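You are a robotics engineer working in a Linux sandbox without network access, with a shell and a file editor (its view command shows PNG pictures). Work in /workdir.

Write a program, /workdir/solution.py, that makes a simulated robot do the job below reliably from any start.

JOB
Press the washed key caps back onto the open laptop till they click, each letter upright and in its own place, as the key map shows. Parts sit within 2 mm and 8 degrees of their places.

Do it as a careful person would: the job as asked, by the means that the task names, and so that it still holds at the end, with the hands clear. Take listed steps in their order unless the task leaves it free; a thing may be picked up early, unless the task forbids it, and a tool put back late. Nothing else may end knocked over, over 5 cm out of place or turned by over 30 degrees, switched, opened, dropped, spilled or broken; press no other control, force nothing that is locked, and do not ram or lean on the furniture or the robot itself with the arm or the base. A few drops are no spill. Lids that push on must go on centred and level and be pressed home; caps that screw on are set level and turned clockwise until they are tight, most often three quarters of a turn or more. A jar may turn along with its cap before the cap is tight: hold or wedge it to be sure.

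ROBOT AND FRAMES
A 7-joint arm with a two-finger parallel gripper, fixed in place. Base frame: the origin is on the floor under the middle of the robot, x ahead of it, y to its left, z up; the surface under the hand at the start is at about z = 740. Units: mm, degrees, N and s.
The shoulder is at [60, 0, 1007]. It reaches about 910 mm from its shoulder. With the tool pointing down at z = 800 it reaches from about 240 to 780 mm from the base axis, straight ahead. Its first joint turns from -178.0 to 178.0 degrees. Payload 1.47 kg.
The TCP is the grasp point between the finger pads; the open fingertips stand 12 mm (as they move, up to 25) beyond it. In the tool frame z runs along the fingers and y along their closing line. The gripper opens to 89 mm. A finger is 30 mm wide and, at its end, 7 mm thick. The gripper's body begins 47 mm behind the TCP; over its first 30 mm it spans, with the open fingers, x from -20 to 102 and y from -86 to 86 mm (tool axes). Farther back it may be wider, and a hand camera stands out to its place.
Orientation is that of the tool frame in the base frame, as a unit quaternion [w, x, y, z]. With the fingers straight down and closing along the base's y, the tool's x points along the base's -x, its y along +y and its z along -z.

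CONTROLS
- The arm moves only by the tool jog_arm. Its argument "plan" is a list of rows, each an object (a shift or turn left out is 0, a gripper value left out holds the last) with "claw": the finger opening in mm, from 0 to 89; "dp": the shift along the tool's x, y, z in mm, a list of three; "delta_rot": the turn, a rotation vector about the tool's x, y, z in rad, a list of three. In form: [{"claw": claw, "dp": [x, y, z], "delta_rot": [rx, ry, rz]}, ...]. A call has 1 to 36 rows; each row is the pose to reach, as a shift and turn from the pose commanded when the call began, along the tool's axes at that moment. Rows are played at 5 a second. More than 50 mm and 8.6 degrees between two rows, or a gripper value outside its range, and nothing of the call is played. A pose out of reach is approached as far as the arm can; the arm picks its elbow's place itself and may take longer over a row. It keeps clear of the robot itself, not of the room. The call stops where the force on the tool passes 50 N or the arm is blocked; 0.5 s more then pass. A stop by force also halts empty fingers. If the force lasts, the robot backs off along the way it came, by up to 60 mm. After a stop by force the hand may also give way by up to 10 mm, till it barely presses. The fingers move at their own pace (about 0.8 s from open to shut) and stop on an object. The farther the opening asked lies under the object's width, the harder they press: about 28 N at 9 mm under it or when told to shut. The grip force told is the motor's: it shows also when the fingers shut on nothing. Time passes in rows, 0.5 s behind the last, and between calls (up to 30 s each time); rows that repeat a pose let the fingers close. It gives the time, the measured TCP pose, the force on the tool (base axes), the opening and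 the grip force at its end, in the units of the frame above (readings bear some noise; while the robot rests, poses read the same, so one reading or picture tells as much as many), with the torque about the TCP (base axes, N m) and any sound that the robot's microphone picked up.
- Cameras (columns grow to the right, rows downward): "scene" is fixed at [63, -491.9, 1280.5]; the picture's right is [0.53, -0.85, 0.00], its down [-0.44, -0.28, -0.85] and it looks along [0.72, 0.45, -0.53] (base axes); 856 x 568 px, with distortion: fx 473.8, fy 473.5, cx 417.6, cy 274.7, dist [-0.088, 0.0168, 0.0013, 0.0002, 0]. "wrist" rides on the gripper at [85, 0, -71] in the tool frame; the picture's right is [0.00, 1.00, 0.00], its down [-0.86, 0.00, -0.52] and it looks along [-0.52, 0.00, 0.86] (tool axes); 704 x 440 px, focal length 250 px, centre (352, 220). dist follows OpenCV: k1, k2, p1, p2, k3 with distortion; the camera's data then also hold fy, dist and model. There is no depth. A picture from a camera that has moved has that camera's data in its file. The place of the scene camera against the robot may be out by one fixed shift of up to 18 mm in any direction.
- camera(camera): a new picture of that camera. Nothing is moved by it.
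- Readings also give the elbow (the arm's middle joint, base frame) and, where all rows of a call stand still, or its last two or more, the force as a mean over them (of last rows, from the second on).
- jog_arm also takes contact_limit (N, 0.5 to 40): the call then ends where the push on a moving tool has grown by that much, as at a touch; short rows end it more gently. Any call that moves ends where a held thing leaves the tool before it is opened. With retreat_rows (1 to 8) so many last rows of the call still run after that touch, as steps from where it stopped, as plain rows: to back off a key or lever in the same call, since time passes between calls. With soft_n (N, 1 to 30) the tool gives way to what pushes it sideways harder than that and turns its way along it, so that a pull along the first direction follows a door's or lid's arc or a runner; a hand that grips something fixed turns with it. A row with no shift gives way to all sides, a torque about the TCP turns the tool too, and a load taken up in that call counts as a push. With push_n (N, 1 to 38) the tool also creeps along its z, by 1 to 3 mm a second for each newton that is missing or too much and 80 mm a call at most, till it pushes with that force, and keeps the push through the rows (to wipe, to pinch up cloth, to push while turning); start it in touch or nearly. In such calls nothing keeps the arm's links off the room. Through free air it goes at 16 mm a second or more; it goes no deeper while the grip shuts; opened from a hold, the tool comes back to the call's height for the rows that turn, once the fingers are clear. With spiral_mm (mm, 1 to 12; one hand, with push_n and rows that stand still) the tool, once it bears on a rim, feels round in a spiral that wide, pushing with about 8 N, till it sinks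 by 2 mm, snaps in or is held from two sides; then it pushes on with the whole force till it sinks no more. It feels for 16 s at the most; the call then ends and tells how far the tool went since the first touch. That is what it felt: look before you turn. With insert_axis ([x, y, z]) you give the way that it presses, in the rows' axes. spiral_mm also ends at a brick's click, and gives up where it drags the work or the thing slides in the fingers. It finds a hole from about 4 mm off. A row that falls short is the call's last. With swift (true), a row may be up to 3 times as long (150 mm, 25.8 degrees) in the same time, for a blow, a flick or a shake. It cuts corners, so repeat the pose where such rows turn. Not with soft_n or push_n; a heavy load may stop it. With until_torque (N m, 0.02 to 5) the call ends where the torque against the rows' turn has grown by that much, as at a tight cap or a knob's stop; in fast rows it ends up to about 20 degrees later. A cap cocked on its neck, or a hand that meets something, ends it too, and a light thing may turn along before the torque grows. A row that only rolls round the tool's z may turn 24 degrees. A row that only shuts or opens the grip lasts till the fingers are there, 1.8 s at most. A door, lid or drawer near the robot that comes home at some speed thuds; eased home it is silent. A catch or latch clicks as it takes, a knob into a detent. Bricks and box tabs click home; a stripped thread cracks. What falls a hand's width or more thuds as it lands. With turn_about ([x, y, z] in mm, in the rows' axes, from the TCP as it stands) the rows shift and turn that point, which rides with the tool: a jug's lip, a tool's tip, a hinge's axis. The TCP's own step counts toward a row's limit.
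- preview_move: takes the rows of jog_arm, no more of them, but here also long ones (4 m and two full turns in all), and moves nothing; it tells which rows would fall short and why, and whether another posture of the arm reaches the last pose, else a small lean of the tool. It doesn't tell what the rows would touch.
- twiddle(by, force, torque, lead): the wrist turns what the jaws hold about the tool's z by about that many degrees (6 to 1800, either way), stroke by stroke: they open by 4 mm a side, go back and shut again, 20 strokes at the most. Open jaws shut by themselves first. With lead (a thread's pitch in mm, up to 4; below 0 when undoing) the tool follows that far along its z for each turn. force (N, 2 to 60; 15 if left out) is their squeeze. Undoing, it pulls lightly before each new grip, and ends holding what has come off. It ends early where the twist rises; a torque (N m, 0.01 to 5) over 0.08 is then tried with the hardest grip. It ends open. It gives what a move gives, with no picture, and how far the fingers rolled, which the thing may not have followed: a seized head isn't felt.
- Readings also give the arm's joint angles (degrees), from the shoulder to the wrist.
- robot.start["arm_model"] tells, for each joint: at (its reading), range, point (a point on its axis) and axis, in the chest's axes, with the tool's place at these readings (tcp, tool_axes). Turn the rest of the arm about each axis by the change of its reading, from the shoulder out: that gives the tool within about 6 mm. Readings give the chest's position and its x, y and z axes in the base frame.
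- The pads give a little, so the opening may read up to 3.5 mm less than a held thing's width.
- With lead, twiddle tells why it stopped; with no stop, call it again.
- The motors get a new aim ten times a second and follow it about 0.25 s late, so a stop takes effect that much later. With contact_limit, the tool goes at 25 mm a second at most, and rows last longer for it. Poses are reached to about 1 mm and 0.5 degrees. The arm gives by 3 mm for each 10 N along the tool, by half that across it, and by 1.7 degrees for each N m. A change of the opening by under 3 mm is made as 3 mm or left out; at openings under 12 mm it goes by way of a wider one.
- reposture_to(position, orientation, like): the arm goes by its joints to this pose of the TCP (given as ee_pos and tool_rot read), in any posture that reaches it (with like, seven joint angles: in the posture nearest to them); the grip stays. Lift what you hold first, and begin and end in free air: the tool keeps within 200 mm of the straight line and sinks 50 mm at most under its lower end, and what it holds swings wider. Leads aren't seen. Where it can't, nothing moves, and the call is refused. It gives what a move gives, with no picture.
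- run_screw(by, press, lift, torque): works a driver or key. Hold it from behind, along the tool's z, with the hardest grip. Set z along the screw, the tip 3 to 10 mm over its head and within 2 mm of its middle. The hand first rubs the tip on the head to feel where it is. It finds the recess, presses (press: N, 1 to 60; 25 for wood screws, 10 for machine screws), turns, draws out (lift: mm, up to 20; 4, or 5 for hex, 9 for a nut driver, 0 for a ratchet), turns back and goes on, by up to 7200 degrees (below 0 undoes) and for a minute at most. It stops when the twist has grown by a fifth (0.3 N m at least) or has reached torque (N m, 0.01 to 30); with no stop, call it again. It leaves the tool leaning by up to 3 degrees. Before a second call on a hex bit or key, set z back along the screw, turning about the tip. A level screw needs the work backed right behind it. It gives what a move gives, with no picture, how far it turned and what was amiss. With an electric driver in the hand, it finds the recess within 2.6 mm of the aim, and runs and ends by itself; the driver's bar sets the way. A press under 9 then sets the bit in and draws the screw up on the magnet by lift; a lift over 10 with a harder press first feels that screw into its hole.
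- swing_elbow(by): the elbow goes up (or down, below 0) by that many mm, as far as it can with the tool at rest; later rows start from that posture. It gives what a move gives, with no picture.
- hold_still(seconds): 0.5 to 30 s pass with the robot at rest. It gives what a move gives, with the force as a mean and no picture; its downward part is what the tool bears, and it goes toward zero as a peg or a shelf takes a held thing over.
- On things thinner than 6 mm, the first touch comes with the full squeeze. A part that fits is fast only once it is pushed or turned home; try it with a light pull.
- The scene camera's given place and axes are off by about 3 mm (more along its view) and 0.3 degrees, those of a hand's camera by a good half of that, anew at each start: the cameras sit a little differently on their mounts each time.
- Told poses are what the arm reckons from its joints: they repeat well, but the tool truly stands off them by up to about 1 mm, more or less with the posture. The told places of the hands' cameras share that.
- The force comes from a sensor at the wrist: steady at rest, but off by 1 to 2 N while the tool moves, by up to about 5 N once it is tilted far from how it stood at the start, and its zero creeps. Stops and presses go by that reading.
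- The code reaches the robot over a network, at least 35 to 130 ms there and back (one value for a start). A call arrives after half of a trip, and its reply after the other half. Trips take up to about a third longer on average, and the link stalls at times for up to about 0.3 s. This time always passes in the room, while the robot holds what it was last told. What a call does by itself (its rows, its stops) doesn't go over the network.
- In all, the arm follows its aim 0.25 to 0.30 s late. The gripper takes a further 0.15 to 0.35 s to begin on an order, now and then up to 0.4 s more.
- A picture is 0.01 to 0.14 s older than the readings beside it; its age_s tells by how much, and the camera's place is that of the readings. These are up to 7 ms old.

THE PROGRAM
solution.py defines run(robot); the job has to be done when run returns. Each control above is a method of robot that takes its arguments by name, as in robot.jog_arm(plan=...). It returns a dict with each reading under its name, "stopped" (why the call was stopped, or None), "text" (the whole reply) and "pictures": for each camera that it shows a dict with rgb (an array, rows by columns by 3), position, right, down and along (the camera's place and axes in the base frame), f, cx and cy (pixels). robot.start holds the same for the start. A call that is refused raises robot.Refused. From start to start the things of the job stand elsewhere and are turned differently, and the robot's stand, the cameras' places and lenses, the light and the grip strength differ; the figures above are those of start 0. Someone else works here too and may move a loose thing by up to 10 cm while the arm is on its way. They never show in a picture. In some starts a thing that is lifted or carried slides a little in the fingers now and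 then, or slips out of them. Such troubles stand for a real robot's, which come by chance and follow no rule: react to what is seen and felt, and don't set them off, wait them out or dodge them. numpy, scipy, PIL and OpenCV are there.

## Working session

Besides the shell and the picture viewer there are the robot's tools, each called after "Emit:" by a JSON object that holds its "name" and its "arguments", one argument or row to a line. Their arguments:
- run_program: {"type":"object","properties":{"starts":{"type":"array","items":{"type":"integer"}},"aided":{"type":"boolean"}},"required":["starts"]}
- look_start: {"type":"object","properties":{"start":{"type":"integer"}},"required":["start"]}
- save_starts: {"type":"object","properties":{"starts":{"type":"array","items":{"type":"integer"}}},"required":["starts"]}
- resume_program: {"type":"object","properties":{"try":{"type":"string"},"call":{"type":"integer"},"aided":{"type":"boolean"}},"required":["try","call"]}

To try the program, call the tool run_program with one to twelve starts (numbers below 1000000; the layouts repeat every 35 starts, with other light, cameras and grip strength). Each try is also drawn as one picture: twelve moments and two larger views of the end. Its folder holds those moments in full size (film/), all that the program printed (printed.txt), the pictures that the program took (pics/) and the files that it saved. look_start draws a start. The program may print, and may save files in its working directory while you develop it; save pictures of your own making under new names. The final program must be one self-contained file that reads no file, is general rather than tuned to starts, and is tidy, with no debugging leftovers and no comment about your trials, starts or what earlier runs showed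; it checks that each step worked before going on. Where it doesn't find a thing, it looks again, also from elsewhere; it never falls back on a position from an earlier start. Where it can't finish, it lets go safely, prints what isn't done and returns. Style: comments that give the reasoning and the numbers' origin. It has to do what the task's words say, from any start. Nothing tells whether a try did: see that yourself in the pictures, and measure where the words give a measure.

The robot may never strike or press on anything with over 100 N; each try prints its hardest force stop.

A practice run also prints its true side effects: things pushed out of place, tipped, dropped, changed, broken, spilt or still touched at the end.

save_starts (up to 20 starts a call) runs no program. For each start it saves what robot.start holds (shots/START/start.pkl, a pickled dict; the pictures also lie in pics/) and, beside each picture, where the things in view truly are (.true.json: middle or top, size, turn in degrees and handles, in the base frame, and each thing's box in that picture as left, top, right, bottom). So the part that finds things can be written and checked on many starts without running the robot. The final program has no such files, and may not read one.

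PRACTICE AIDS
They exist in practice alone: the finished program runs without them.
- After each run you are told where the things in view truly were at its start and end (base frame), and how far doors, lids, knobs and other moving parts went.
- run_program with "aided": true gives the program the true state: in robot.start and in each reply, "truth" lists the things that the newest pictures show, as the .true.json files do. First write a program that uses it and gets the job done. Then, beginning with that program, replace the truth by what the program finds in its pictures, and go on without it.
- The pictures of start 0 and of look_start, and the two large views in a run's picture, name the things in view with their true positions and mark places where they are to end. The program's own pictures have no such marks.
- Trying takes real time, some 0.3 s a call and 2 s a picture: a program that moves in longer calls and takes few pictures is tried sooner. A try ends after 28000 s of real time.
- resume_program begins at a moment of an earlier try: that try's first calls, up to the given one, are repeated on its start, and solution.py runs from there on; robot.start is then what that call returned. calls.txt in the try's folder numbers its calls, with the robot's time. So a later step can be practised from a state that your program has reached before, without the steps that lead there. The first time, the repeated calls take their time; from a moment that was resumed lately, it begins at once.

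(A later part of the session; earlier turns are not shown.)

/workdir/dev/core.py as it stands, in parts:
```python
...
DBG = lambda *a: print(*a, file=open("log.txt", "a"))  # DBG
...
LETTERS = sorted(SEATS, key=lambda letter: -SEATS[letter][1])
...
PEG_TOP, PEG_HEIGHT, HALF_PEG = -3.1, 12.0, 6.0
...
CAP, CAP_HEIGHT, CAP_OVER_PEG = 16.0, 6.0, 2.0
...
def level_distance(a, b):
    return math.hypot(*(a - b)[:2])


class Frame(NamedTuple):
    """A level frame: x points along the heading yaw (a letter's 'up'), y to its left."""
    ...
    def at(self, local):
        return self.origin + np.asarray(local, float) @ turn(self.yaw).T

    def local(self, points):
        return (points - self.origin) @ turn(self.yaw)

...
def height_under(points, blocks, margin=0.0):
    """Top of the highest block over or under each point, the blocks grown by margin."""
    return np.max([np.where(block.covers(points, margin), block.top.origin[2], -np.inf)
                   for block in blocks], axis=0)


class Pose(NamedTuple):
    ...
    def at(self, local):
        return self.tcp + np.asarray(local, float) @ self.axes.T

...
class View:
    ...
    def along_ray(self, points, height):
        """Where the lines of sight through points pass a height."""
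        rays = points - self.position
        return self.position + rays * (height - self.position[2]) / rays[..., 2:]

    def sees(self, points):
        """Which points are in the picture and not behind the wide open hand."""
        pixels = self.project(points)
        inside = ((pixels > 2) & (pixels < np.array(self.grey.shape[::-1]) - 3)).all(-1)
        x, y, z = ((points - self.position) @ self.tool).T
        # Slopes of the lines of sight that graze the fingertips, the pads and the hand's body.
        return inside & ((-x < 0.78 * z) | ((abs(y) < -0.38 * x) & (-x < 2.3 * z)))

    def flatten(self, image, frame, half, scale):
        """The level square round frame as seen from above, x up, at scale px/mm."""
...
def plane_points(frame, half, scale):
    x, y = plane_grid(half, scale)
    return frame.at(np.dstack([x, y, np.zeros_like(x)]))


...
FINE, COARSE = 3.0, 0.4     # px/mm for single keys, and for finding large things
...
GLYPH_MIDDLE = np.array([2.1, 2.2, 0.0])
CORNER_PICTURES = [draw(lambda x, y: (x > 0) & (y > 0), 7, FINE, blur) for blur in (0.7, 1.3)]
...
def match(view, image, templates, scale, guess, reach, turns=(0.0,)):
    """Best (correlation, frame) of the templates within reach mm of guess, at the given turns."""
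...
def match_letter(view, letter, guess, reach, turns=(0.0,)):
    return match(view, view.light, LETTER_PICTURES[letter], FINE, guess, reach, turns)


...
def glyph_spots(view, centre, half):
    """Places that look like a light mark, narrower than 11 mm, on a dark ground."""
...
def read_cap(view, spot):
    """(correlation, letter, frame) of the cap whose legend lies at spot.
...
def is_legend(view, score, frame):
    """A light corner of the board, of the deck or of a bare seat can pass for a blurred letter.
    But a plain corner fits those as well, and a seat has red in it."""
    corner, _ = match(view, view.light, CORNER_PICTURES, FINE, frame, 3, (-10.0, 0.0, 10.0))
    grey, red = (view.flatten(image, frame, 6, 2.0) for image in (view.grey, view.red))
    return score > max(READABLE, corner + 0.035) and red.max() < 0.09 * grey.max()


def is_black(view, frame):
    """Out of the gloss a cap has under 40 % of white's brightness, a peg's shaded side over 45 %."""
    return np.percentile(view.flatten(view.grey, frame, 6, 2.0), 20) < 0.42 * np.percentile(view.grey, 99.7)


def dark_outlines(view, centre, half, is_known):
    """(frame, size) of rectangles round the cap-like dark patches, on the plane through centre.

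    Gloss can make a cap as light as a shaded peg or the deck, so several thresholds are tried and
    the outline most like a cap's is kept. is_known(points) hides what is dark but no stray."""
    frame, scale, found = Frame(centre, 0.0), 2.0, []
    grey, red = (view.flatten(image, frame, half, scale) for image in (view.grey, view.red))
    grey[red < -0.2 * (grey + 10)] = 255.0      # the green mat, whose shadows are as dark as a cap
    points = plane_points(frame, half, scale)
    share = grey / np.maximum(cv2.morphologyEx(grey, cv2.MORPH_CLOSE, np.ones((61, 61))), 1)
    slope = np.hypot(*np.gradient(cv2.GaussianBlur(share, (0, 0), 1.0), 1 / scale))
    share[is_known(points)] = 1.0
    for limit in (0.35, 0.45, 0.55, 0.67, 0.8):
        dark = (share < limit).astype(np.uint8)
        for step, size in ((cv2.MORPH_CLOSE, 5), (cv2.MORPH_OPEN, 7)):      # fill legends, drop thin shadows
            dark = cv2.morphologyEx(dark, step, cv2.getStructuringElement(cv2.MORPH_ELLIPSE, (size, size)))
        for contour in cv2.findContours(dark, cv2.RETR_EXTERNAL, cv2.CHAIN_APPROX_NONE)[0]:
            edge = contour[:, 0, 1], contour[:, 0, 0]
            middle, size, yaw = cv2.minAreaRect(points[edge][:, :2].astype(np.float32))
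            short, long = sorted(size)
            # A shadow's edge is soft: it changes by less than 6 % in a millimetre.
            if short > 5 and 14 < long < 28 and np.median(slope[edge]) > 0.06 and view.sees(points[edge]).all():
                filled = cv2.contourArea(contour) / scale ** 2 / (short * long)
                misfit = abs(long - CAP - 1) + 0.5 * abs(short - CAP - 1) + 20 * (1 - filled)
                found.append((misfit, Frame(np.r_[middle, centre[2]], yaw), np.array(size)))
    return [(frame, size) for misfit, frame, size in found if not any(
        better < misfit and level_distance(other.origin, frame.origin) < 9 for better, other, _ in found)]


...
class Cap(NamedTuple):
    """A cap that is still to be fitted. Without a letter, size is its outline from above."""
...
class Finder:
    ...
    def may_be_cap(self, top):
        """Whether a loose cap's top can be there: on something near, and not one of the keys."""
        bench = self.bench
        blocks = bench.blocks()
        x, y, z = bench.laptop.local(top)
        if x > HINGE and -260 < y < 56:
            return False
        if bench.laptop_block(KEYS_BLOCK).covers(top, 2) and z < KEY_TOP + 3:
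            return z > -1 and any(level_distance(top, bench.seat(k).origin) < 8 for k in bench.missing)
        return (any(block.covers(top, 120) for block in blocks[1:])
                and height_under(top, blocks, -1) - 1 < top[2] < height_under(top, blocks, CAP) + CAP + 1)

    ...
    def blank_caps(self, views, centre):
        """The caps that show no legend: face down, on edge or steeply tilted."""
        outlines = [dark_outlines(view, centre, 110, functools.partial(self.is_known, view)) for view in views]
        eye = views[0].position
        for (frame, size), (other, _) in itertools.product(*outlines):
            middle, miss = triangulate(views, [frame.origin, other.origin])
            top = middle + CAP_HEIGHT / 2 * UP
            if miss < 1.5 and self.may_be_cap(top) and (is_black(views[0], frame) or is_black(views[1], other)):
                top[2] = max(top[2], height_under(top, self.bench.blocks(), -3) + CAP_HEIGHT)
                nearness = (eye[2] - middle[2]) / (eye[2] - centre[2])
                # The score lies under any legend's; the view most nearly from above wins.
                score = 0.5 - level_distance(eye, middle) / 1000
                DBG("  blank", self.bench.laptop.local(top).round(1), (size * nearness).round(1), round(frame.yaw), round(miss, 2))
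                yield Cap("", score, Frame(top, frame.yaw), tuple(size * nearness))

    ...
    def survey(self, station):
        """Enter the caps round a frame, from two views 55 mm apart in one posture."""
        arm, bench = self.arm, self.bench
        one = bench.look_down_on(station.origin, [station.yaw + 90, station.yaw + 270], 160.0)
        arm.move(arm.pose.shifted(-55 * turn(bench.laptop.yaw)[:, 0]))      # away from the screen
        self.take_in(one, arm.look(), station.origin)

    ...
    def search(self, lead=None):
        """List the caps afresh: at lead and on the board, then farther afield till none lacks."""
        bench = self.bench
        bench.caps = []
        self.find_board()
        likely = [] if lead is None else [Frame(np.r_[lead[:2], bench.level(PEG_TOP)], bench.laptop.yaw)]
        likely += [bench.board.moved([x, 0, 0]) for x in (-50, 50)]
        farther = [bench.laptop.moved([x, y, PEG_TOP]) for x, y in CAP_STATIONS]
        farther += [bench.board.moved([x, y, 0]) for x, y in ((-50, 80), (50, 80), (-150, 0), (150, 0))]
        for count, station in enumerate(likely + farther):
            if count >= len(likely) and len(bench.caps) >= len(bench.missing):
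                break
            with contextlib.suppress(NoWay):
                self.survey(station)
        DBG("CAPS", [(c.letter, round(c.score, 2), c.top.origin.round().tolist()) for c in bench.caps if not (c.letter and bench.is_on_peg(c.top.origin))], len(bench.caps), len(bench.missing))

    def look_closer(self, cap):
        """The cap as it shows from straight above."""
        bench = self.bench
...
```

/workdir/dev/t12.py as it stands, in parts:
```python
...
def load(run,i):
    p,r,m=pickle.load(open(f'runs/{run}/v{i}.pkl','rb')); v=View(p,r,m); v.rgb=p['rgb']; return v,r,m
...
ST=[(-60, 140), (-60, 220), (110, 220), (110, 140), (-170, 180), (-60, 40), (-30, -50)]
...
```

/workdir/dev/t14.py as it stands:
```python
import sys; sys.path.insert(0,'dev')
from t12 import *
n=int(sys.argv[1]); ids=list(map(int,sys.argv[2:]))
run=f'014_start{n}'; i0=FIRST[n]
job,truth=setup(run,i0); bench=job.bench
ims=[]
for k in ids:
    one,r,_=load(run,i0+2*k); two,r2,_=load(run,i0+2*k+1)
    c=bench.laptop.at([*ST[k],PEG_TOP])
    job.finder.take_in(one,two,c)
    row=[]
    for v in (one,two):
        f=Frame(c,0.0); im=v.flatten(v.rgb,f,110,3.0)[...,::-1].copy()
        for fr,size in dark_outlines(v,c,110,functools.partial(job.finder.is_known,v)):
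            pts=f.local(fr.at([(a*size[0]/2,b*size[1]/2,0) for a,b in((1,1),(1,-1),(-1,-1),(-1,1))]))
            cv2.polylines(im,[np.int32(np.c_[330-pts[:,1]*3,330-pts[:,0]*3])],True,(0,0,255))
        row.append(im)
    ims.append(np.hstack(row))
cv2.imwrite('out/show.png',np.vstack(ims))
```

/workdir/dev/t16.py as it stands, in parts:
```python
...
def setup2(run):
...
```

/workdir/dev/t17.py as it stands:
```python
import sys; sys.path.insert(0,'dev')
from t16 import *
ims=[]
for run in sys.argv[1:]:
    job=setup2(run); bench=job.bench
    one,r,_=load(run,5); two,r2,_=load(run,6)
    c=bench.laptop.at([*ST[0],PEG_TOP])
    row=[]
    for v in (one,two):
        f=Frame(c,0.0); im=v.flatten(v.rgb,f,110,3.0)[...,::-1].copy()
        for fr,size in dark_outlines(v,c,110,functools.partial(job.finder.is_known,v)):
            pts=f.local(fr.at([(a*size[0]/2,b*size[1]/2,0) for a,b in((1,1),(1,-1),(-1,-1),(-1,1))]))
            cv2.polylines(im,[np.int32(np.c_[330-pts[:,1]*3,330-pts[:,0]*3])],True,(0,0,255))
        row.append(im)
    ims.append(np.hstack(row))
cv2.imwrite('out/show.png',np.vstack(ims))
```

```bash
cd /workdir; python3 - <<'E'
s=open('dev/core.py').read()
s=s.replace('''            if short > 5 and 14 < long < 28 and np.median(slope[edge]) > 0.06 and view.sees(points[edge]).all():
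''','''            is_sharp = np.median(slope[edge]) > 0.06
            is_whole = view.sees(points[edge]).all() and 0 < contour.min() and contour.max() < len(grey) - 1
            if short > 5 and 14 < long < 28 and is_sharp and is_whole:
''')
s=s.replace("view.flatten(view.grey, frame, 6, 2.0), 20) < 0.42","view.flatten(view.grey, frame, 8, 2.0), 8) < 0.42")
open('dev/core.py','w').write(s)
E
python3 dev/t16.py | cut -c1-150; python3 dev/t12.py 19 11 13 9 | grep -e FALSE -e ==; python3 dev/t17.py 012_start21
```

```text
012_start21 2 [1.1 0.4] false [] size [17.  18.4]
012_start6 12 [0.9 0.2 0.5 0.5 0.9 0.5 0.2 1.4 0.4 0.3 1.2 0.5] false [] size [16.7 18.2]
012_start7 2 [0.6 0.5] false [] size [16.4 17.4]
012_start8 4 [0.6 1.7 0.3 1.7] false [] size [17.  19.1]
013_start10 3 [ 1.2  0.8 38.9] false [] size [17.  17.5]
013_start11 5 [ 0.9  0.5  0.7  1.5 40. ] false [] size [16.9 19.4]
013_start12 13 [ 1.3  0.8  1.   1.4  0.9  0.8 38.4  0.9  1.3  0.4  1.7 38.2 37.9] false [] size [17. 19.]
013_start13 11 [ 0.1  0.5  0.3  0.8  0.9 37.7 37.7 38.4 38.2  0.8  0.8] false [] size [16.8 18.6]
013_start14 6 [ 0.5  1.   0.7 37.9  1.3  0.9] false [] size [16.9 18.1]
013_start15 9 [0.3 1.1 0.9 0.9 1.9 0.9 0.2 0.9 0.5] false [] size [16.8 17.8]
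013_start16 10 [37.9  0.6  1.  37.9  0.6 37.9  0.4  1.5  0.9  0.8] false [] size [16.7 18.9]
013_start17 9 [0.  1.  0.9 0.5 0.5 0.1 0.2 0.9 1.1] false [] size [16.8 19.1]
013_start18 7 [ 0.3  0.7 37.   2.6  0.6  0.8  3.3] false [] size [17.1 19. ]
013_start19 9 [39.4  0.4 40.4 39.7 38.5  0.5  0.6  0.8 76.5] false [] size [17.1 18.9]
013_start20 7 [ 0.1  0.3  0.6  1.2  0.7  0.3 38.8] false [] size [16.8 18.3]
013_start9 6 [0.5 0.5 0.8 0.7 0.1 0.3] false [] size [16.9 18.3]
== 19 46.85496473312378 board Frame(origin=array([657.        ,  69.        , 758.30347723]), yaw=4.0)
== 11 49.565179109573364 board Frame(origin=array([675.        ,  49.        , 758.49318989]), yaw=-20.0)
== 13 46.71659469604492 board Frame(origin=array([506.        , -63.        , 758.29424362]), yaw=9.0)
FALSE  0.42 [-129.4  112.3    2.7] [17.7 22.1]
== 9 49.176937103271484 board Frame(origin=array([615.        , 107.        , 758.29109336]), yaw=-6.0)
```

View /workdir/out/show.png

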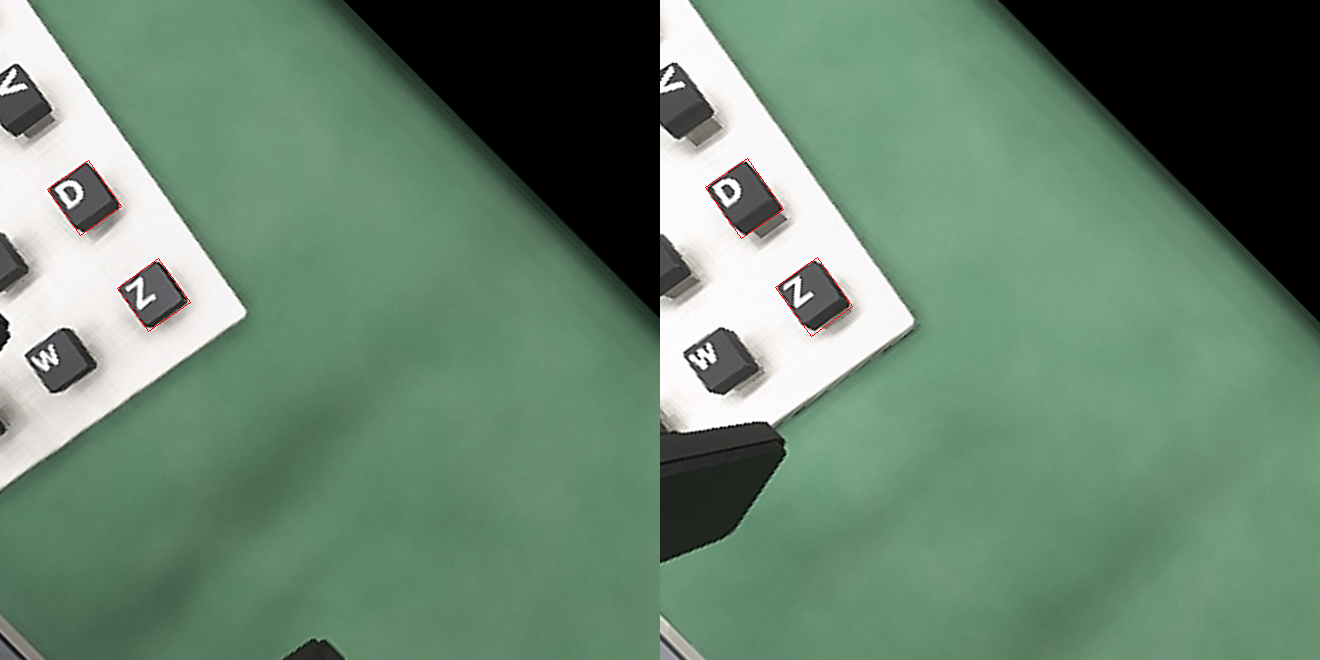

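```bash
cd /workdir; cp dev/core.py solution.py
```

```text
(no output)
```

Emit:
{"name": "run_program", "arguments": {
  "starts": [1,19],
  "aided": true
}}

```text
start 1: the program ran to its end; ended at 722 s after 570 calls; force stops 0; side effects: none; picture: runs/018_start1/film.png
truly, at the start (base frame, mm): key cap middle [587.0, 15.0, 757.0], turned -96.0 degrees; key cap middle [543.0, -18.0, 757.0], turned -96.0 degrees; key cap middle [583.0, -23.0, 757.0], turned -96.0 degrees; key cap middle [658.0, -69.0, 757.0], turned -6.0 degrees; key cap middle [663.0, -32.0, 757.0], turned -96.0 degrees; key cap middle [706.0, 2.0, 757.0], turned -96.0 degrees; key cap middle [667.0, 6.0, 757.0], turned -96.0 degrees; key cap middle [579.0, -61.0, 757.0], turned -96.0 degrees; key cap middle [623.0, -27.0, 757.0], turned -6.0 degrees; key cap middle [627.0, 11.0, 757.0], turned -96.0 degrees; key cap middle [539.0, -56.0, 757.0], turned -96.0 degrees; key cap middle [702.0, -36.0, 757.0], turned 174.0 degrees; key cap middle [547.0, 19.0, 757.0], turned -6.0 degrees; key cap middle [619.0, -65.0, 757.0], turned 174.0 degrees; key cap middle [698.0, -74.0, 757.0], turned -96.0 degrees; white drying board middle [623.0, -27.0, 749.0], turned -96.0 degrees
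truly, at the end (base frame, mm): key cap middle [632.0, -175.0, 760.0], turned -91.0 degrees; key cap middle [632.0, -194.0, 760.0], turned -90.0 degrees; key cap middle [632.0, -213.0, 760.0], turned -90.0 degrees; key cap middle [632.0, -232.0, 760.0], turned -90.0 degrees; key cap middle [632.0, -251.0, 760.0], turned -90.0 degrees; key cap middle [613.0, -180.0, 760.0], turned -90.0 degrees; key cap middle [613.0, -199.0, 760.0], turned -90.0 degrees; key cap middle [613.0, -218.0, 760.0], turned -93.0 degrees; key cap middle [613.0, -237.0, 760.0], turned -90.0 degrees; key cap middle [613.0, -256.0, 760.0], turned -90.0 degrees; key cap middle [594.0, -190.0, 760.0], turned -91.0 degrees; key cap middle [594.0, -209.0, 760.0], turned -89.0 degrees; key cap middle [594.0, -228.0, 760.0], turned -90.0 degrees; key cap middle [594.0, -247.0, 760.0], turned -90.0 degrees; key cap middle [594.0, -266.0, 760.0], turned -89.0 degrees; open laptop middle [651.0, -275.0, 814.0], turned -90.0 degrees
Cap without a legend: no cap is there after all.
Cap without a legend: no cap is there after all.
Cap without a legend: no cap is there after all.
Cap without a legend: no cap is there after all.
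All caps have clicked into their places.

start 19: the program ran to its end; ended at 635 s after 478 calls; force stops 0; side effects: none; picture: runs/018_start19/film.png
truly, at the start (base frame, mm): key cap middle [615.0, 104.0, 757.0], turned -86.0 degrees; key cap middle [577.0, 64.0, 757.0], turned -86.0 degrees; key cap middle [617.0, 66.0, 757.0], turned -86.0 degrees; key cap middle [699.0, 34.0, 757.0], turned 4.0 degrees; key cap middle [697.0, 72.0, 757.0], turned -86.0 degrees; key cap middle [734.0, 112.0, 757.0], turned -86.0 degrees; key cap middle [694.0, 110.0, 757.0], turned -86.0 degrees; key cap middle [619.0, 29.0, 757.0], turned -86.0 degrees; key cap middle [657.0, 69.0, 757.0], turned 4.0 degrees; key cap middle [654.0, 107.0, 757.0], turned -86.0 degrees; key cap middle [580.0, 26.0, 757.0], turned -86.0 degrees; key cap middle [737.0, 74.0, 757.0], turned -176.0 degrees; key cap middle [575.0, 102.0, 757.0], turned 4.0 degrees; key cap middle [659.0, 31.0, 757.0], turned -176.0 degrees; key cap middle [739.0, 36.0, 757.0], turned -86.0 degrees; open laptop middle [651.0, -175.0, 814.0], turned -90.0 degrees
truly, at the end (base frame, mm): key cap middle [632.0, -75.0, 760.0], turned -89.0 degrees; key cap middle [632.0, -94.0, 760.0], turned -88.0 degrees; key cap middle [632.0, -113.0, 760.0], turned -90.0 degrees; key cap middle [632.0, -132.0, 760.0], turned -92.0 degrees; key cap middle [632.0, -151.0, 760.0], turned -89.0 degrees; key cap middle [613.0, -80.0, 760.0], turned -89.0 degrees; key cap middle [613.0, -99.0, 760.0], turned -90.0 degrees; key cap middle [613.0, -118.0, 760.0], turned -92.0 degrees; key cap middle [613.0, -137.0, 760.0], turned -89.0 degrees; key cap middle [613.0, -156.0, 760.0], turned -92.0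 degrees; key cap middle [594.0, -90.0, 760.0], turned -90.0 degrees; key cap middle [594.0, -109.0, 760.0], turned -89.0 degrees; key cap middle [594.0, -128.0, 760.0], turned -91.0 degrees; key cap middle [594.0, -147.0, 760.0], turned -91.0 degrees; key cap middle [594.0, -166.0, 760.0], turned -91.0 degrees; open laptop middle [651.0, -175.0, 814.0], turned -90.0 degrees
Cap without a legend: no cap is there after all.
Cap without a legend: no cap is there after all.
All caps have clicked into their places.
```

```bash
cd /workdir; cat > dev/brief.sh <<'E'
#!/bin/bash
# brief log: non-routine lines
grep -v -E "^(  read|look |shift|fit |hover|grip |set |press 9.0 1|held 0.9|seated|grasp|marks|ADVANCE [A-Z] 0.9. \[[-0-9. ]* 760\.)" runs/$1/log.txt | cut -c1-${2:-200}
E
chmod +x dev/brief.sh; dev/brief.sh 018_start1; echo; dev/brief.sh 018_start19; sed -n '/^ADVANCE Q/,+14p' runs/018_start19/log.txt | cut -c1-200
```

```text
keyboard 0.6442158222198486 Frame(origin=array([ 611.04030495, -218.53514219,  760.6       ]), yaw=np.float64(-0.36817556101569615))
touch error 1.6365120009020302 [-0.6, 0.6, 2.8]
seen [15, 15, 15]
Frame(origin=array([ 632.59966609, -175.29091556,  761.49755954]), yaw=np.float64(-0.11858005550739247))
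board 0.74 [623.1 -26.9 758.4] -6.4 [ True  True  True  True]
  blank [-76.9 220.4 -13. ] [11.2 19.6] 84 1.34
CAPS [('', 0.44, [556.0, 45.0, 748.0])] 16 15
TROUBLE no cap is there after all
follow [-0.85 -0.59 -0.  ] -0.03
board 0.74 [623.  -27.9 758.4] -6.5 [ True  True  True  True]
  blank [-79.8  94.4  -5.7] [ 5.7 16.1] 82 0.02
CAPS [('', 0.45, [553.0, -81.0, 756.0])] 16 15
TROUBLE no cap is there after all
follow [-0.54 -0.56 -0.  ] -0.03
board 0.74 [622.6 -28.1 758.4] -6.4 [ True  True  True  True]
  blank [-31.4  83.5 -14.6] [ 9.2 30.7] 84 1.12
  blank [ 68.1  73.9 -14.6] [ 8.  22.7] 84 0.2
CAPS [('', 0.44, [601.0, -92.0, 747.0]), ('', 0.44, [701.0, -102.0, 747.0])] 17 15
  blank [ 68.2  75.6 -14.6] [ 5.6 20.7] 85 0.45
TROUBLE no cap is there after all
follow [-0.44 -0.39 -0.  ] -0.07
board 0.74 [623.  -27.9 758.4] -6.5 [ True  True  True  True]
  blank [-85.5 193.1   2.9] [21.4 17.1] 85 0.74
  blank [ 69.5  73.8 -14.6] [ 8.2 23.7] 84 0.38
  blank [-33.1  85.  -14.6] [ 6.  29.1] 84 0.39
CAPS [('', 0.44, [547.0, 18.0, 764.0]), ('', 0.44, [702.0, -102.0, 747.0]), ('', 0.42, [600.0, -90.0, 747.0])] 17 15
TROUBLE no cap is there after all
follow [-0.06  0.12  0.  ] -0.03
board 0.75 [623.5 -26.6 758.4] -6.4 [ True  True  True  True]
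CAPS [] 14 14
press 9.0 0 [ 0.63 -0.02  1.05] [-0.7, 0.2, 2.1] None
press 16.0 1 [1.03 0.08 0.95] [-1.3, 0.5, 3.5] snap

keyboard 0.6427257657051086 Frame(origin=array([ 611.83501397, -118.66413111,  760.6       ]), yaw=np.float64(-0.1526032468615593))
touch error 0.26683993697713504 [-0.8, 0.1, 3.0]
seen [15, 15, 15]
Frame(origin=array([631.47229304, -75.00033387, 761.20048597]), yaw=np.float64(0.05180435780102953))
board 0.7 [656.2  69.3 758.1] 3.7 [ True  True  True  True]
  blank [  6.6 146.2  13.2] [ 6.7 13.8] 4 0.29
CAPS [('', 0.43, [638.0, 71.0, 774.0])] 16 15
TROUBLE no cap is there after all
follow [ 0.09 -0.24 -0.  ] 0.01
board 0.72 [656.4  69.5 758.1] 3.8 [ True  True  True  True]
  blank [-3.9 45.3  4.8] [ 9.7 19.9] 90 0.01
CAPS [('', 0.45, [628.0, -30.0, 766.0])] 16 15
TROUBLE no cap is there after all
follow [ 0.45 -0.21 -0.  ] -0.04
board 0.72 [656.2  69.2 758.1] 3.8 [ True  True  True  True]
  blank [-56.7 176.3   2.9] [18.5 17. ] 90 0.36
  blank [  6.7 146.3  13.4] [ 6.8 13.4] 5 0.61
CAPS [('', 0.44, [575.0, 101.0, 764.0]), ('', 0.43, [638.0, 71.0, 775.0])] 16 15
held 0.876 [-1.32 -0.38  0.  ] -3.1 16.3 [-9.5, 32.8, 0.2, 101.1, -0.2, 46.1, -9.0]
held 0.892 [0.07 0.02 0.  ] 1.7 16.3 [-13.7, 34.9, -1.4, 97.7, 1.2, 47.4, -15.7]
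ADVANCE Q 0.98 [614.3 105.  760.1] 3 [16. 16.]
grasp Q -177 -180 0.0
look 35 219
hover 0.924 rival 0.736 [-0.07 -0.3   0.  ] 3.7 [7.2, 30.9, 3.9, 105.2, -3.0, 44.1, 9.5]
grip 16.3 16.1 [-0.1 -0.1  0.5] [-0.7, 0.5, 0.3]
look 36 231
held 0.909 [-0.71 -0.32  0.  ] -2.5 16.3 [-7.8, 32.3, 0.4, 102.0, -0.4, 45.7, -7.0]
shift 11 [ 0.05 -0.45  0.  ]
set False [ 0.44  0.21 -0.6 ] [-0.4, 0.5, 0.4]
look 37 240
shift 11 [ 0.23 -0.2   0.  ]
seated Q 0.939 [0.03 0.54 0.  ] 1.4
press 9.0 1 [0.28 0.31 1.05] [-0.9, 0.4, 1.5] snap
ADVANCE A 0.97 [734.1 112.2 760.1] 5 [16. 16.]
grasp A -175 -180 0.0
```

```bash
cd /workdir; grep -n -E "^look|read C|blank|CAPS|board" runs/018_start19/log.txt | sed -n 1,70p | cut -c1-120 | tr '\n' ';' | cut -c1-3000; cat > dev/t20.py <<'E'
import sys; sys.path.insert(0,'dev')
from t12 import *
# usage: run  x y z  ids...   : flattened crops round a base point
run=sys.argv[1]; p=np.array(list(map(float,sys.argv[2:5]))); ims=[]
for i in sys.argv[5:]:
    v,r,_=load(run,i); im=v.flatten(v.rgb,Frame(p,0.0),30,5.0)[...,::-1].copy(); cv2.putText(im,i,(5,20),0,0.7,(0,255,255),2); ims.append(im)
    sp=glyph_spots(v,p,15)
    for s in sp:
        sc,l,fr=read_cap(v,s); print(i,l,round(sc,3),round(match(v,v.light,CORNER_PICTURES,FINE,fr,3,(-10,0,10))[0],3),is_legend(v,sc,fr))
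while len(ims)%4: ims.append(ims[0]*0)
cv2.imwrite('out/show.png',np.vstack([np.hstack(ims[i:i+4]) for i in range(0,len(ims),4)]))
E
```

```text
1:keyboard 0.6427257657051086 Frame(origin=array([ 611.83501397, -118.66413111,  760.6       ]), yaw=np.float64(-0.15260;2:look 1 5;8:look 2 17;9:look 3 22;10:look 4 26;14:look 5 31;15:board 0.7 [656.2  69.3 758.1] 3.7 [ True  True  True  True];16:look 6 33;17:look 7 36;29:  read C 0.972 0.957 0.01 [-57.  177.    0.8] True;42:look 8 46;43:look 9 48;68:  blank [  6.6 146.2  13.2] [ 6.7 13.8] 4 0.29;69:CAPS [('', 0.43, [638.0, 71.0, 774.0])] 16 15;70:look 10 56;71:look 11 58;85:  read C 0.977 0.961 0.09 [-57.1 177.2   0. ] True;100:  read C 0.962 0.972 0.08 [-5.700e+01  1.772e+02  1.000e-01] True;102:look 12 69;108:look 13 73;109:board 0.72 [656.4  69.5 758.1] 3.8 [ True  True  True  True];110:look 14 76;111:look 15 78;125:  blank [-3.9 45.3  4.8] [ 9.7 19.9] 90 0.01;126:look 16 89;127:look 17 91;139:  read C 0.971 0.964 0.07 [-57.  177.6  -0.8] True;152:  read C 0.957 0.97 0.09 [-56.9 177.4  -0.5] True;153:look 18 101;154:look 19 103;179:CAPS [('', 0.45, [628.0, -30.0, 766.0])] 16 15;180:look 20 112;181:look 21 114;196:look 22 127;202:look 23 130;203:board 0.72 [656.2  69.2 758.1] 3.8 [ True  True  True  True];204:look 24 134;205:look 25 137;213:  read C 0.889 0.888 0.02 [   2.2 -112.3    4.5] False;215:  read C 0.854 0.857 0.0 [ -14.9 -113.2    2.4] False;227:  read C 0.858 0.851 0.01 [ -14.8 -113.3    2.3] False;229:look 26 153;230:look 27 156;254:  blank [-56.7 176.3   2.9] [18.5 17. ] 90 0.36;255:look 28 166;256:look 29 168;281:  blank [  6.7 146.3  13.4] [ 6.8 13.4] 5 0.61;282:CAPS [('', 0.44, [575.0, 101.0, 764.0]), ('', 0.43, [638.0, 71.0, 775.0])] 16 15;283:look 30 178;284:look 31 180;293:  read C 0.957 0.964 0.06 [-57.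  177.4  -0.7] True;301:  read C 0.971 0.955 0.05 [-57.2 177.4  -0.8] True;304:look 32 187;307:look 33 199;311:look 34 208;317:look 35 219;320:look 36 231;324:look 37 240;330:look 38 250;333:look 39 262;337:look 40 270;343:look 41 279;346:look 42 289;350:look 43 295;356:look 44 305;359:look 45 316;363:look 46 322;369:look 47 333;372:look 48 344;376:look 49 353;
```

```bash
cd /workdir; python3 dev/t20.py 018_start19 575 102 760 6 7 8 9 26 27 28 29; cp out/show.png out/a.png; python3 dev/t20.py 018_start19 638 71 774 8 9 28 29 >/dev/null; cp out/show.png out/b.png;  python3 dev/t20.py 018_start19 628 -30 766 14 15 >/dev/null; cp out/show.png out/c.png; python3 -c "
import cv2,numpy as np
cv2.imwrite('out/show.png',np.vstack([cv2.imread(f'out/{k}.png') for k in 'abc']))"
```

```text
6 F 0.647 0.739 False
6 C 0.969 0.671 True
7 C 0.96 0.618 True
7 F 0.563 0.622 False
7 F 0.628 0.661 False
8 F 0.618 0.702 False
8 F 0.548 0.652 False
8 C 0.965 0.663 True
9 F 0.622 0.746 False
9 C 0.97 0.658 True
9 F 0.718 0.785 False
26 F 0.637 0.722 False
26 C 0.965 0.676 True
27 C 0.966 0.622 True
27 F 0.536 0.601 False
27 B 0.627 0.752 False
28 F 0.606 0.694 False
28 B 0.543 0.689 False
28 C 0.972 0.663 True
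29 F 0.631 0.751 False
29 C 0.966 0.654 True
```

View /workdir/out/show.png

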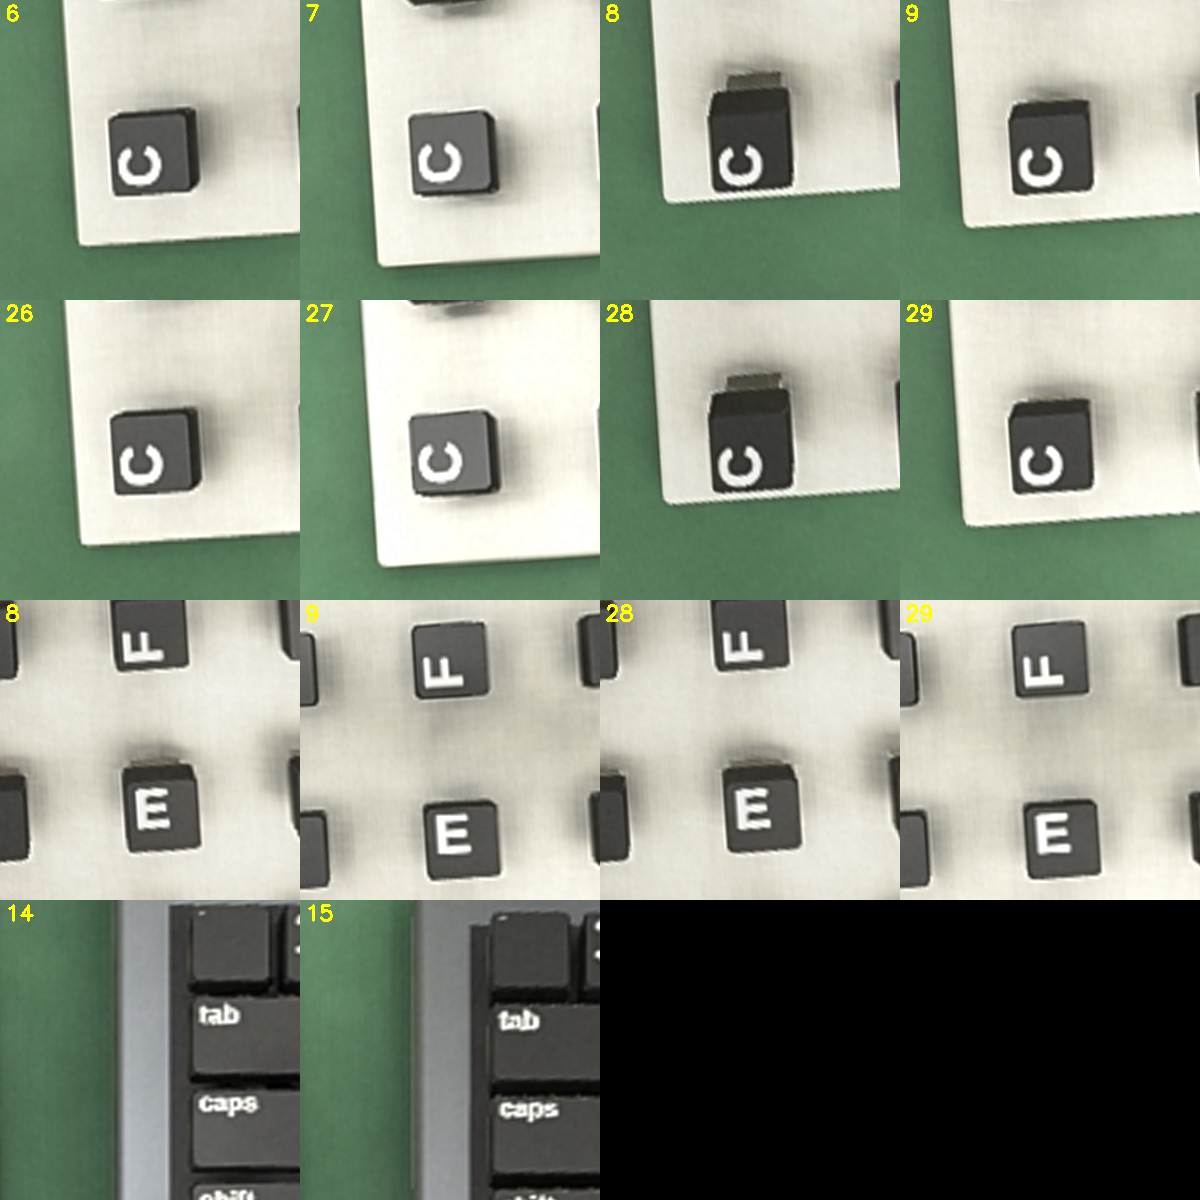

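```bash
cd /workdir; python3 - <<'E'
s=open('dev/core.py').read()
a=s.index('def is_black('); b=s.index('def dark_outlines(')
s=s[:a]+s[b:]
s=s.replace('''    """(frame, size) of rectangles round the cap-like dark patches, on the plane through centre.
''','''    """(frame, size, tone) of rectangles round the cap-like dark patches, on the plane through
    centre; tone is the brightness of a patch's darkest part as a share of white's.
''')
s=s.replace('''                filled = cv2.contourArea(contour) / scale ** 2 / (short * long)
                misfit = abs(long - CAP - 1) + 0.5 * abs(short - CAP - 1) + 20 * (1 - filled)
                found.append((misfit, Frame(np.r_[middle, centre[2]], yaw), np.array(size)))
    return [(frame, size) for misfit, frame, size in found if not any(
        better < misfit and level_distance(other.origin, frame.origin) < 9 for better, other, _ in found)]
''','''                inside = cv2.fillPoly(np.zeros_like(dark), [contour], 1) > 0
                filled = cv2.contourArea(contour) / scale ** 2 / (short * long)
                misfit = abs(long - CAP - 1) + 0.5 * abs(short - CAP - 1) + 20 * (1 - filled)
                found.append((misfit, Frame(np.r_[middle, centre[2]], yaw), np.array(size),
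                              np.percentile(grey[inside], 10) / white))
    return [patch[1:] for patch in found if not any(
        other[0] < patch[0] and level_distance(other[1].origin, patch[1].origin) < 9 for other in found)]
''')
s=s.replace("    frame, scale, found = Frame(centre, 0.0), 2.0, []\n","    frame, scale, white, found = Frame(centre, 0.0), 2.0, np.percentile(view.grey, 99.7), []\n")
s=s.replace('''        for (frame, size), (other, _) in itertools.product(*outlines):''','''        for (frame, size, tone), (other, _, other_tone) in itertools.product(*outlines):''')
s=s.replace('''            if miss < 1.5 and self.may_be_cap(top) and (is_black(views[0], frame) or is_black(views[1], other)):''','''            # Out of the gloss a cap has under 40 % of white's brightness, a peg's shaded side more.
            if miss < 1.5 and min(tone, other_tone) < 0.4 and self.may_be_cap(top):''')
s=s.replace("round(frame.yaw), round(miss, 2))\n                yield Cap(\"\"","round(frame.yaw), round(miss, 2), round(tone, 2), round(other_tone, 2))\n                yield Cap(\"\"")
s=s.replace("height_under(top, blocks, CAP) + CAP + 1)","height_under(top, blocks, CAP) + CAP - 2)")
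s=s.replace('''                self.survey(station)
        DBG("CAPS"''','''                self.survey(station)
        lettered = [cap for cap in bench.caps if cap.letter]
        if len(lettered) == len(bench.missing):
            bench.caps = lettered
        DBG("CAPS"''')
open('dev/core.py','w').write(s)
E
sed -i 's/for fr,size in dark/for fr,size,_ in dark/' dev/t14.py dev/t17.py
cat > dev/t21.py <<'E'
import sys; sys.path.insert(0,'dev')
from t16 import *
import core, collections
def spots(view, centre, half, sig):
    frame = Frame(centre, 0.0)
    flat = view.flatten(view.light, frame, half, 1.0)
    ground = cv2.morphologyEx(flat, cv2.MORPH_OPEN, cv2.getStructuringElement(cv2.MORPH_ELLIPSE, (11, 11)))
    ink = cv2.GaussianBlur((flat - ground) / (np.maximum(ground, 0) + 40), (0, 0), sig)
    m=(ink == maximum_filter(ink, 9)) & (ink > 0.1)
    return plane_points(frame, half, 1.0)[m], ink[m]
E=collections.defaultdict(list); V=collections.defaultdict(list)
for run in sorted(glob.glob('runs/01[23]_start*')):
    run=run[5:]; job=setup2(run); bench=job.bench
    for i in (5,6,7,8):
        v,r,_=load(run,i); c=bench.laptop.at([*ST[(i-5)//2],PEG_TOP])
        S={sig:spots(v,c,110,sig) for sig in (2.5,3.0,3.5)}
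        for t in r['truth']:
            if 'cap' not in t['name']: continue
            p=v.along_ray(np.array(t['centre'])+[0,0,3.],c[2])
            if abs(p-c).max()>100 or not v.sees(p+np.array([(a,b,0) for a in(-10,10) for b in(-10,10)])).all(): continue
            sc,l,fr=max(((match_letter(v,k,Frame(p,t['yaw']+90),2)+(k,)) for k in LETTERS),key=lambda f:f[0])
            sc,fr,l=sc,l,fr
            if sc<0.85: continue
            g=fr.at(GLYPH_MIDDLE)
            for sig,(P,I) in S.items():
                d=np.linalg.norm(P-g,axis=1); j=d.argmin(); E[sig,l].append(abs(fr.local(P[j])-GLYPH_MIDDLE).max()); V[sig].append(I[j])
for sig in (2.5,3.0,3.5):
    print(sig,{l:round(max(E[sig,l]),1) for l in LETTERS},np.sort(V[sig])[:5].round(2),len(V[sig]))
E
python3 dev/t21.py
```

```text
2.5 {'Q': np.float64(7.4), 'A': np.float64(0.6), 'Z': np.float64(2.2), 'W': np.float64(1.1), 'S': np.float64(1.4), 'X': np.float64(0.8), 'E': np.float64(1.4), 'D': np.float64(1.5), 'C': np.float64(9.3), 'R': np.float64(0.9), 'F': np.float64(1.9), 'V': np.float64(7.3), 'T': np.float64(2.3), 'G': np.float64(8.4), 'B': np.float64(8.1)} [0.29 0.31 0.37 0.37 0.38] 482
3.0 {'Q': np.float64(8.1), 'A': np.float64(0.9), 'Z': np.float64(1.4), 'W': np.float64(1.1), 'S': np.float64(1.2), 'X': np.float64(1.0), 'E': np.float64(1.4), 'D': np.float64(1.0), 'C': np.float64(8.9), 'R': np.float64(0.6), 'F': np.float64(1.9), 'V': np.float64(7.1), 'T': np.float64(1.8), 'G': np.float64(8.9), 'B': np.float64(8.1)} [0.25 0.27 0.31 0.32 0.32] 482
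3.5 {'Q': np.float64(8.5), 'A': np.float64(0.9), 'Z': np.float64(0.9), 'W': np.float64(1.1), 'S': np.float64(9.0), 'X': np.float64(1.7), 'E': np.float64(1.4), 'D': np.float64(1.0), 'C': np.float64(8.7), 'R': np.float64(0.6), 'F': np.float64(1.7), 'V': np.float64(10.1), 'T': np.float64(1.8), 'G': np.float64(8.9), 'B': np.float64(8.1)} [0.22 0.24 0.25 0.26 0.27] 482
```

```bash
cd /workdir; cat > dev/t21.py <<'E'
import sys; sys.path.insert(0,'dev')
from t16 import *
import core, collections
def spots(view, centre, half, kind):
    frame = Frame(centre, 0.0)
    flat = view.flatten(view.light, frame, half, 1.0)
    sig,size,mode=kind
    if mode==2:
        ground=np.max([cv2.morphologyEx(flat, cv2.MORPH_OPEN, k) for k in LINES],0)
    else:
        ground = cv2.morphologyEx(flat, cv2.MORPH_OPEN, cv2.getStructuringElement(cv2.MORPH_ELLIPSE, (11, 11)))
    ink = cv2.GaussianBlur((flat - ground) / (np.maximum(ground, 0) + 40), (0, 0), sig)
    m=(ink == maximum_filter(ink, size)) & (ink > 0.15)
    return plane_points(frame, half, 1.0)[m], ink[m]
LINES=[cv2.line(np.zeros((13,13),np.uint8),a,b,1) for a,b in (((0,6),(12,6)),((6,0),(6,12)),((1,1),(11,11)),((1,11),(11,1)))]
K=[(2.5,9,1),(2.2,5,1),(2.0,5,1),(2.5,9,2),(2.5,5,2),(3.0,7,2)]
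E=collections.defaultdict(list); V=collections.defaultdict(list); N=collections.defaultdict(list)
for run in sorted(glob.glob('runs/01[23]_start*')):
    run=run[5:]; job=setup2(run); bench=job.bench
    for i in (5,6,7,8):
        v,r,_=load(run,i); c=bench.laptop.at([*ST[(i-5)//2],PEG_TOP])
        S={k:spots(v,c,110,k) for k in K}
        for k in K: N[k].append(len(S[k][0]))
        for t in r['truth']:
            if 'cap' not in t['name']: continue
            p=v.along_ray(np.array(t['centre'])+[0,0,3.],c[2])
            if abs(p-c).max()>100 or not v.sees(p+np.array([(a,b,0) for a in(-10,10) for b in(-10,10)])).all(): continue
            sc,fr,l=max(((match_letter(v,k,Frame(p,t['yaw']+90),2)+(k,)) for k in LETTERS),key=lambda f:f[0])
            if sc<0.85: continue
            g=fr.at(GLYPH_MIDDLE)
            for k,(P,I) in S.items():
                d=np.linalg.norm(P-g,axis=1); j=d.argmin(); E[k].append(abs(fr.local(P[j])-GLYPH_MIDDLE).max()); V[k].append(I[j])
for k in K:
    print(k,np.sort(E[k])[::-1][:14].round(1),np.sort(V[k])[:3].round(2),np.mean(N[k]).round())
E
python3 dev/t21.py
```

```text
(2.5, 9, 1) [9.3 9.3 8.8 8.4 8.2 8.2 8.1 8.  7.4 7.3 7.2 7.  6.9 6.6] [0.29 0.31 0.37] 23.0
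(2.2, 5, 1) [8.2 8.1 7.4 6.9 6.6 2.6 2.5 2.5 2.4 2.4 2.4 2.4 2.4 2.3] [0.33 0.33 0.39] 27.0
(2.0, 5, 1) [9.2 8.1 7.4 7.  2.6 2.5 2.5 2.5 2.4 2.4 2.4 2.4 2.4 2.3] [0.35 0.35 0.4 ] 30.0
(2.5, 9, 2) [38.9 38.6 38.2 37.9 37.7  3.3  3.3  2.8  2.7  2.5  2.4  2.3  2.2  2.2] [0.15 0.16 0.16] 11.0
(2.5, 5, 2) [38.9 38.6 38.2 37.9 37.7  3.3  3.3  2.8  2.7  2.5  2.4  2.3  2.2  2.2] [0.15 0.16 0.16] 11.0
(3.0, 7, 2) [38.9 38.7 38.7 38.5 38.2 37.9 37.6  2.5  2.4  2.3  2.3  2.2  2.   1.9] [0.16 0.18 0.18] 10.0
```

```bash
cd /workdir; sed -i 's/(ink > 0.15)/(ink > THR)/; s/^K=.*/K=[(2.5,9,2),(2.2,7,2)]; THR=float(sys.argv[1])/' dev/t21.py; python3 dev/t21.py 0.08 & python3 dev/t21.py 0.05; wait
```

```text
(2.5, 9, 2) [38.6  3.3  3.3  2.8  2.7  2.5  2.4  2.3  2.2  2.2  2.1  2.   2.   1.9] [0.1  0.1  0.12] 12.0
(2.2, 7, 2) [3.3 3.3 2.8 2.8 2.7 2.7 2.7 2.6 2.6 2.5 2.5 2.5 2.4 2.4] [0.06 0.11 0.11] 12.0
(2.5, 9, 2) [38.6  3.3  3.3  2.8  2.7  2.5  2.4  2.3  2.2  2.2  2.1  2.   2.   1.9] [0.1  0.1  0.12] 11.0
(2.2, 7, 2) [37.6  3.3  3.3  2.8  2.8  2.7  2.7  2.7  2.6  2.6  2.5  2.5  2.5  2.4] [0.11 0.11 0.14] 11.0
```

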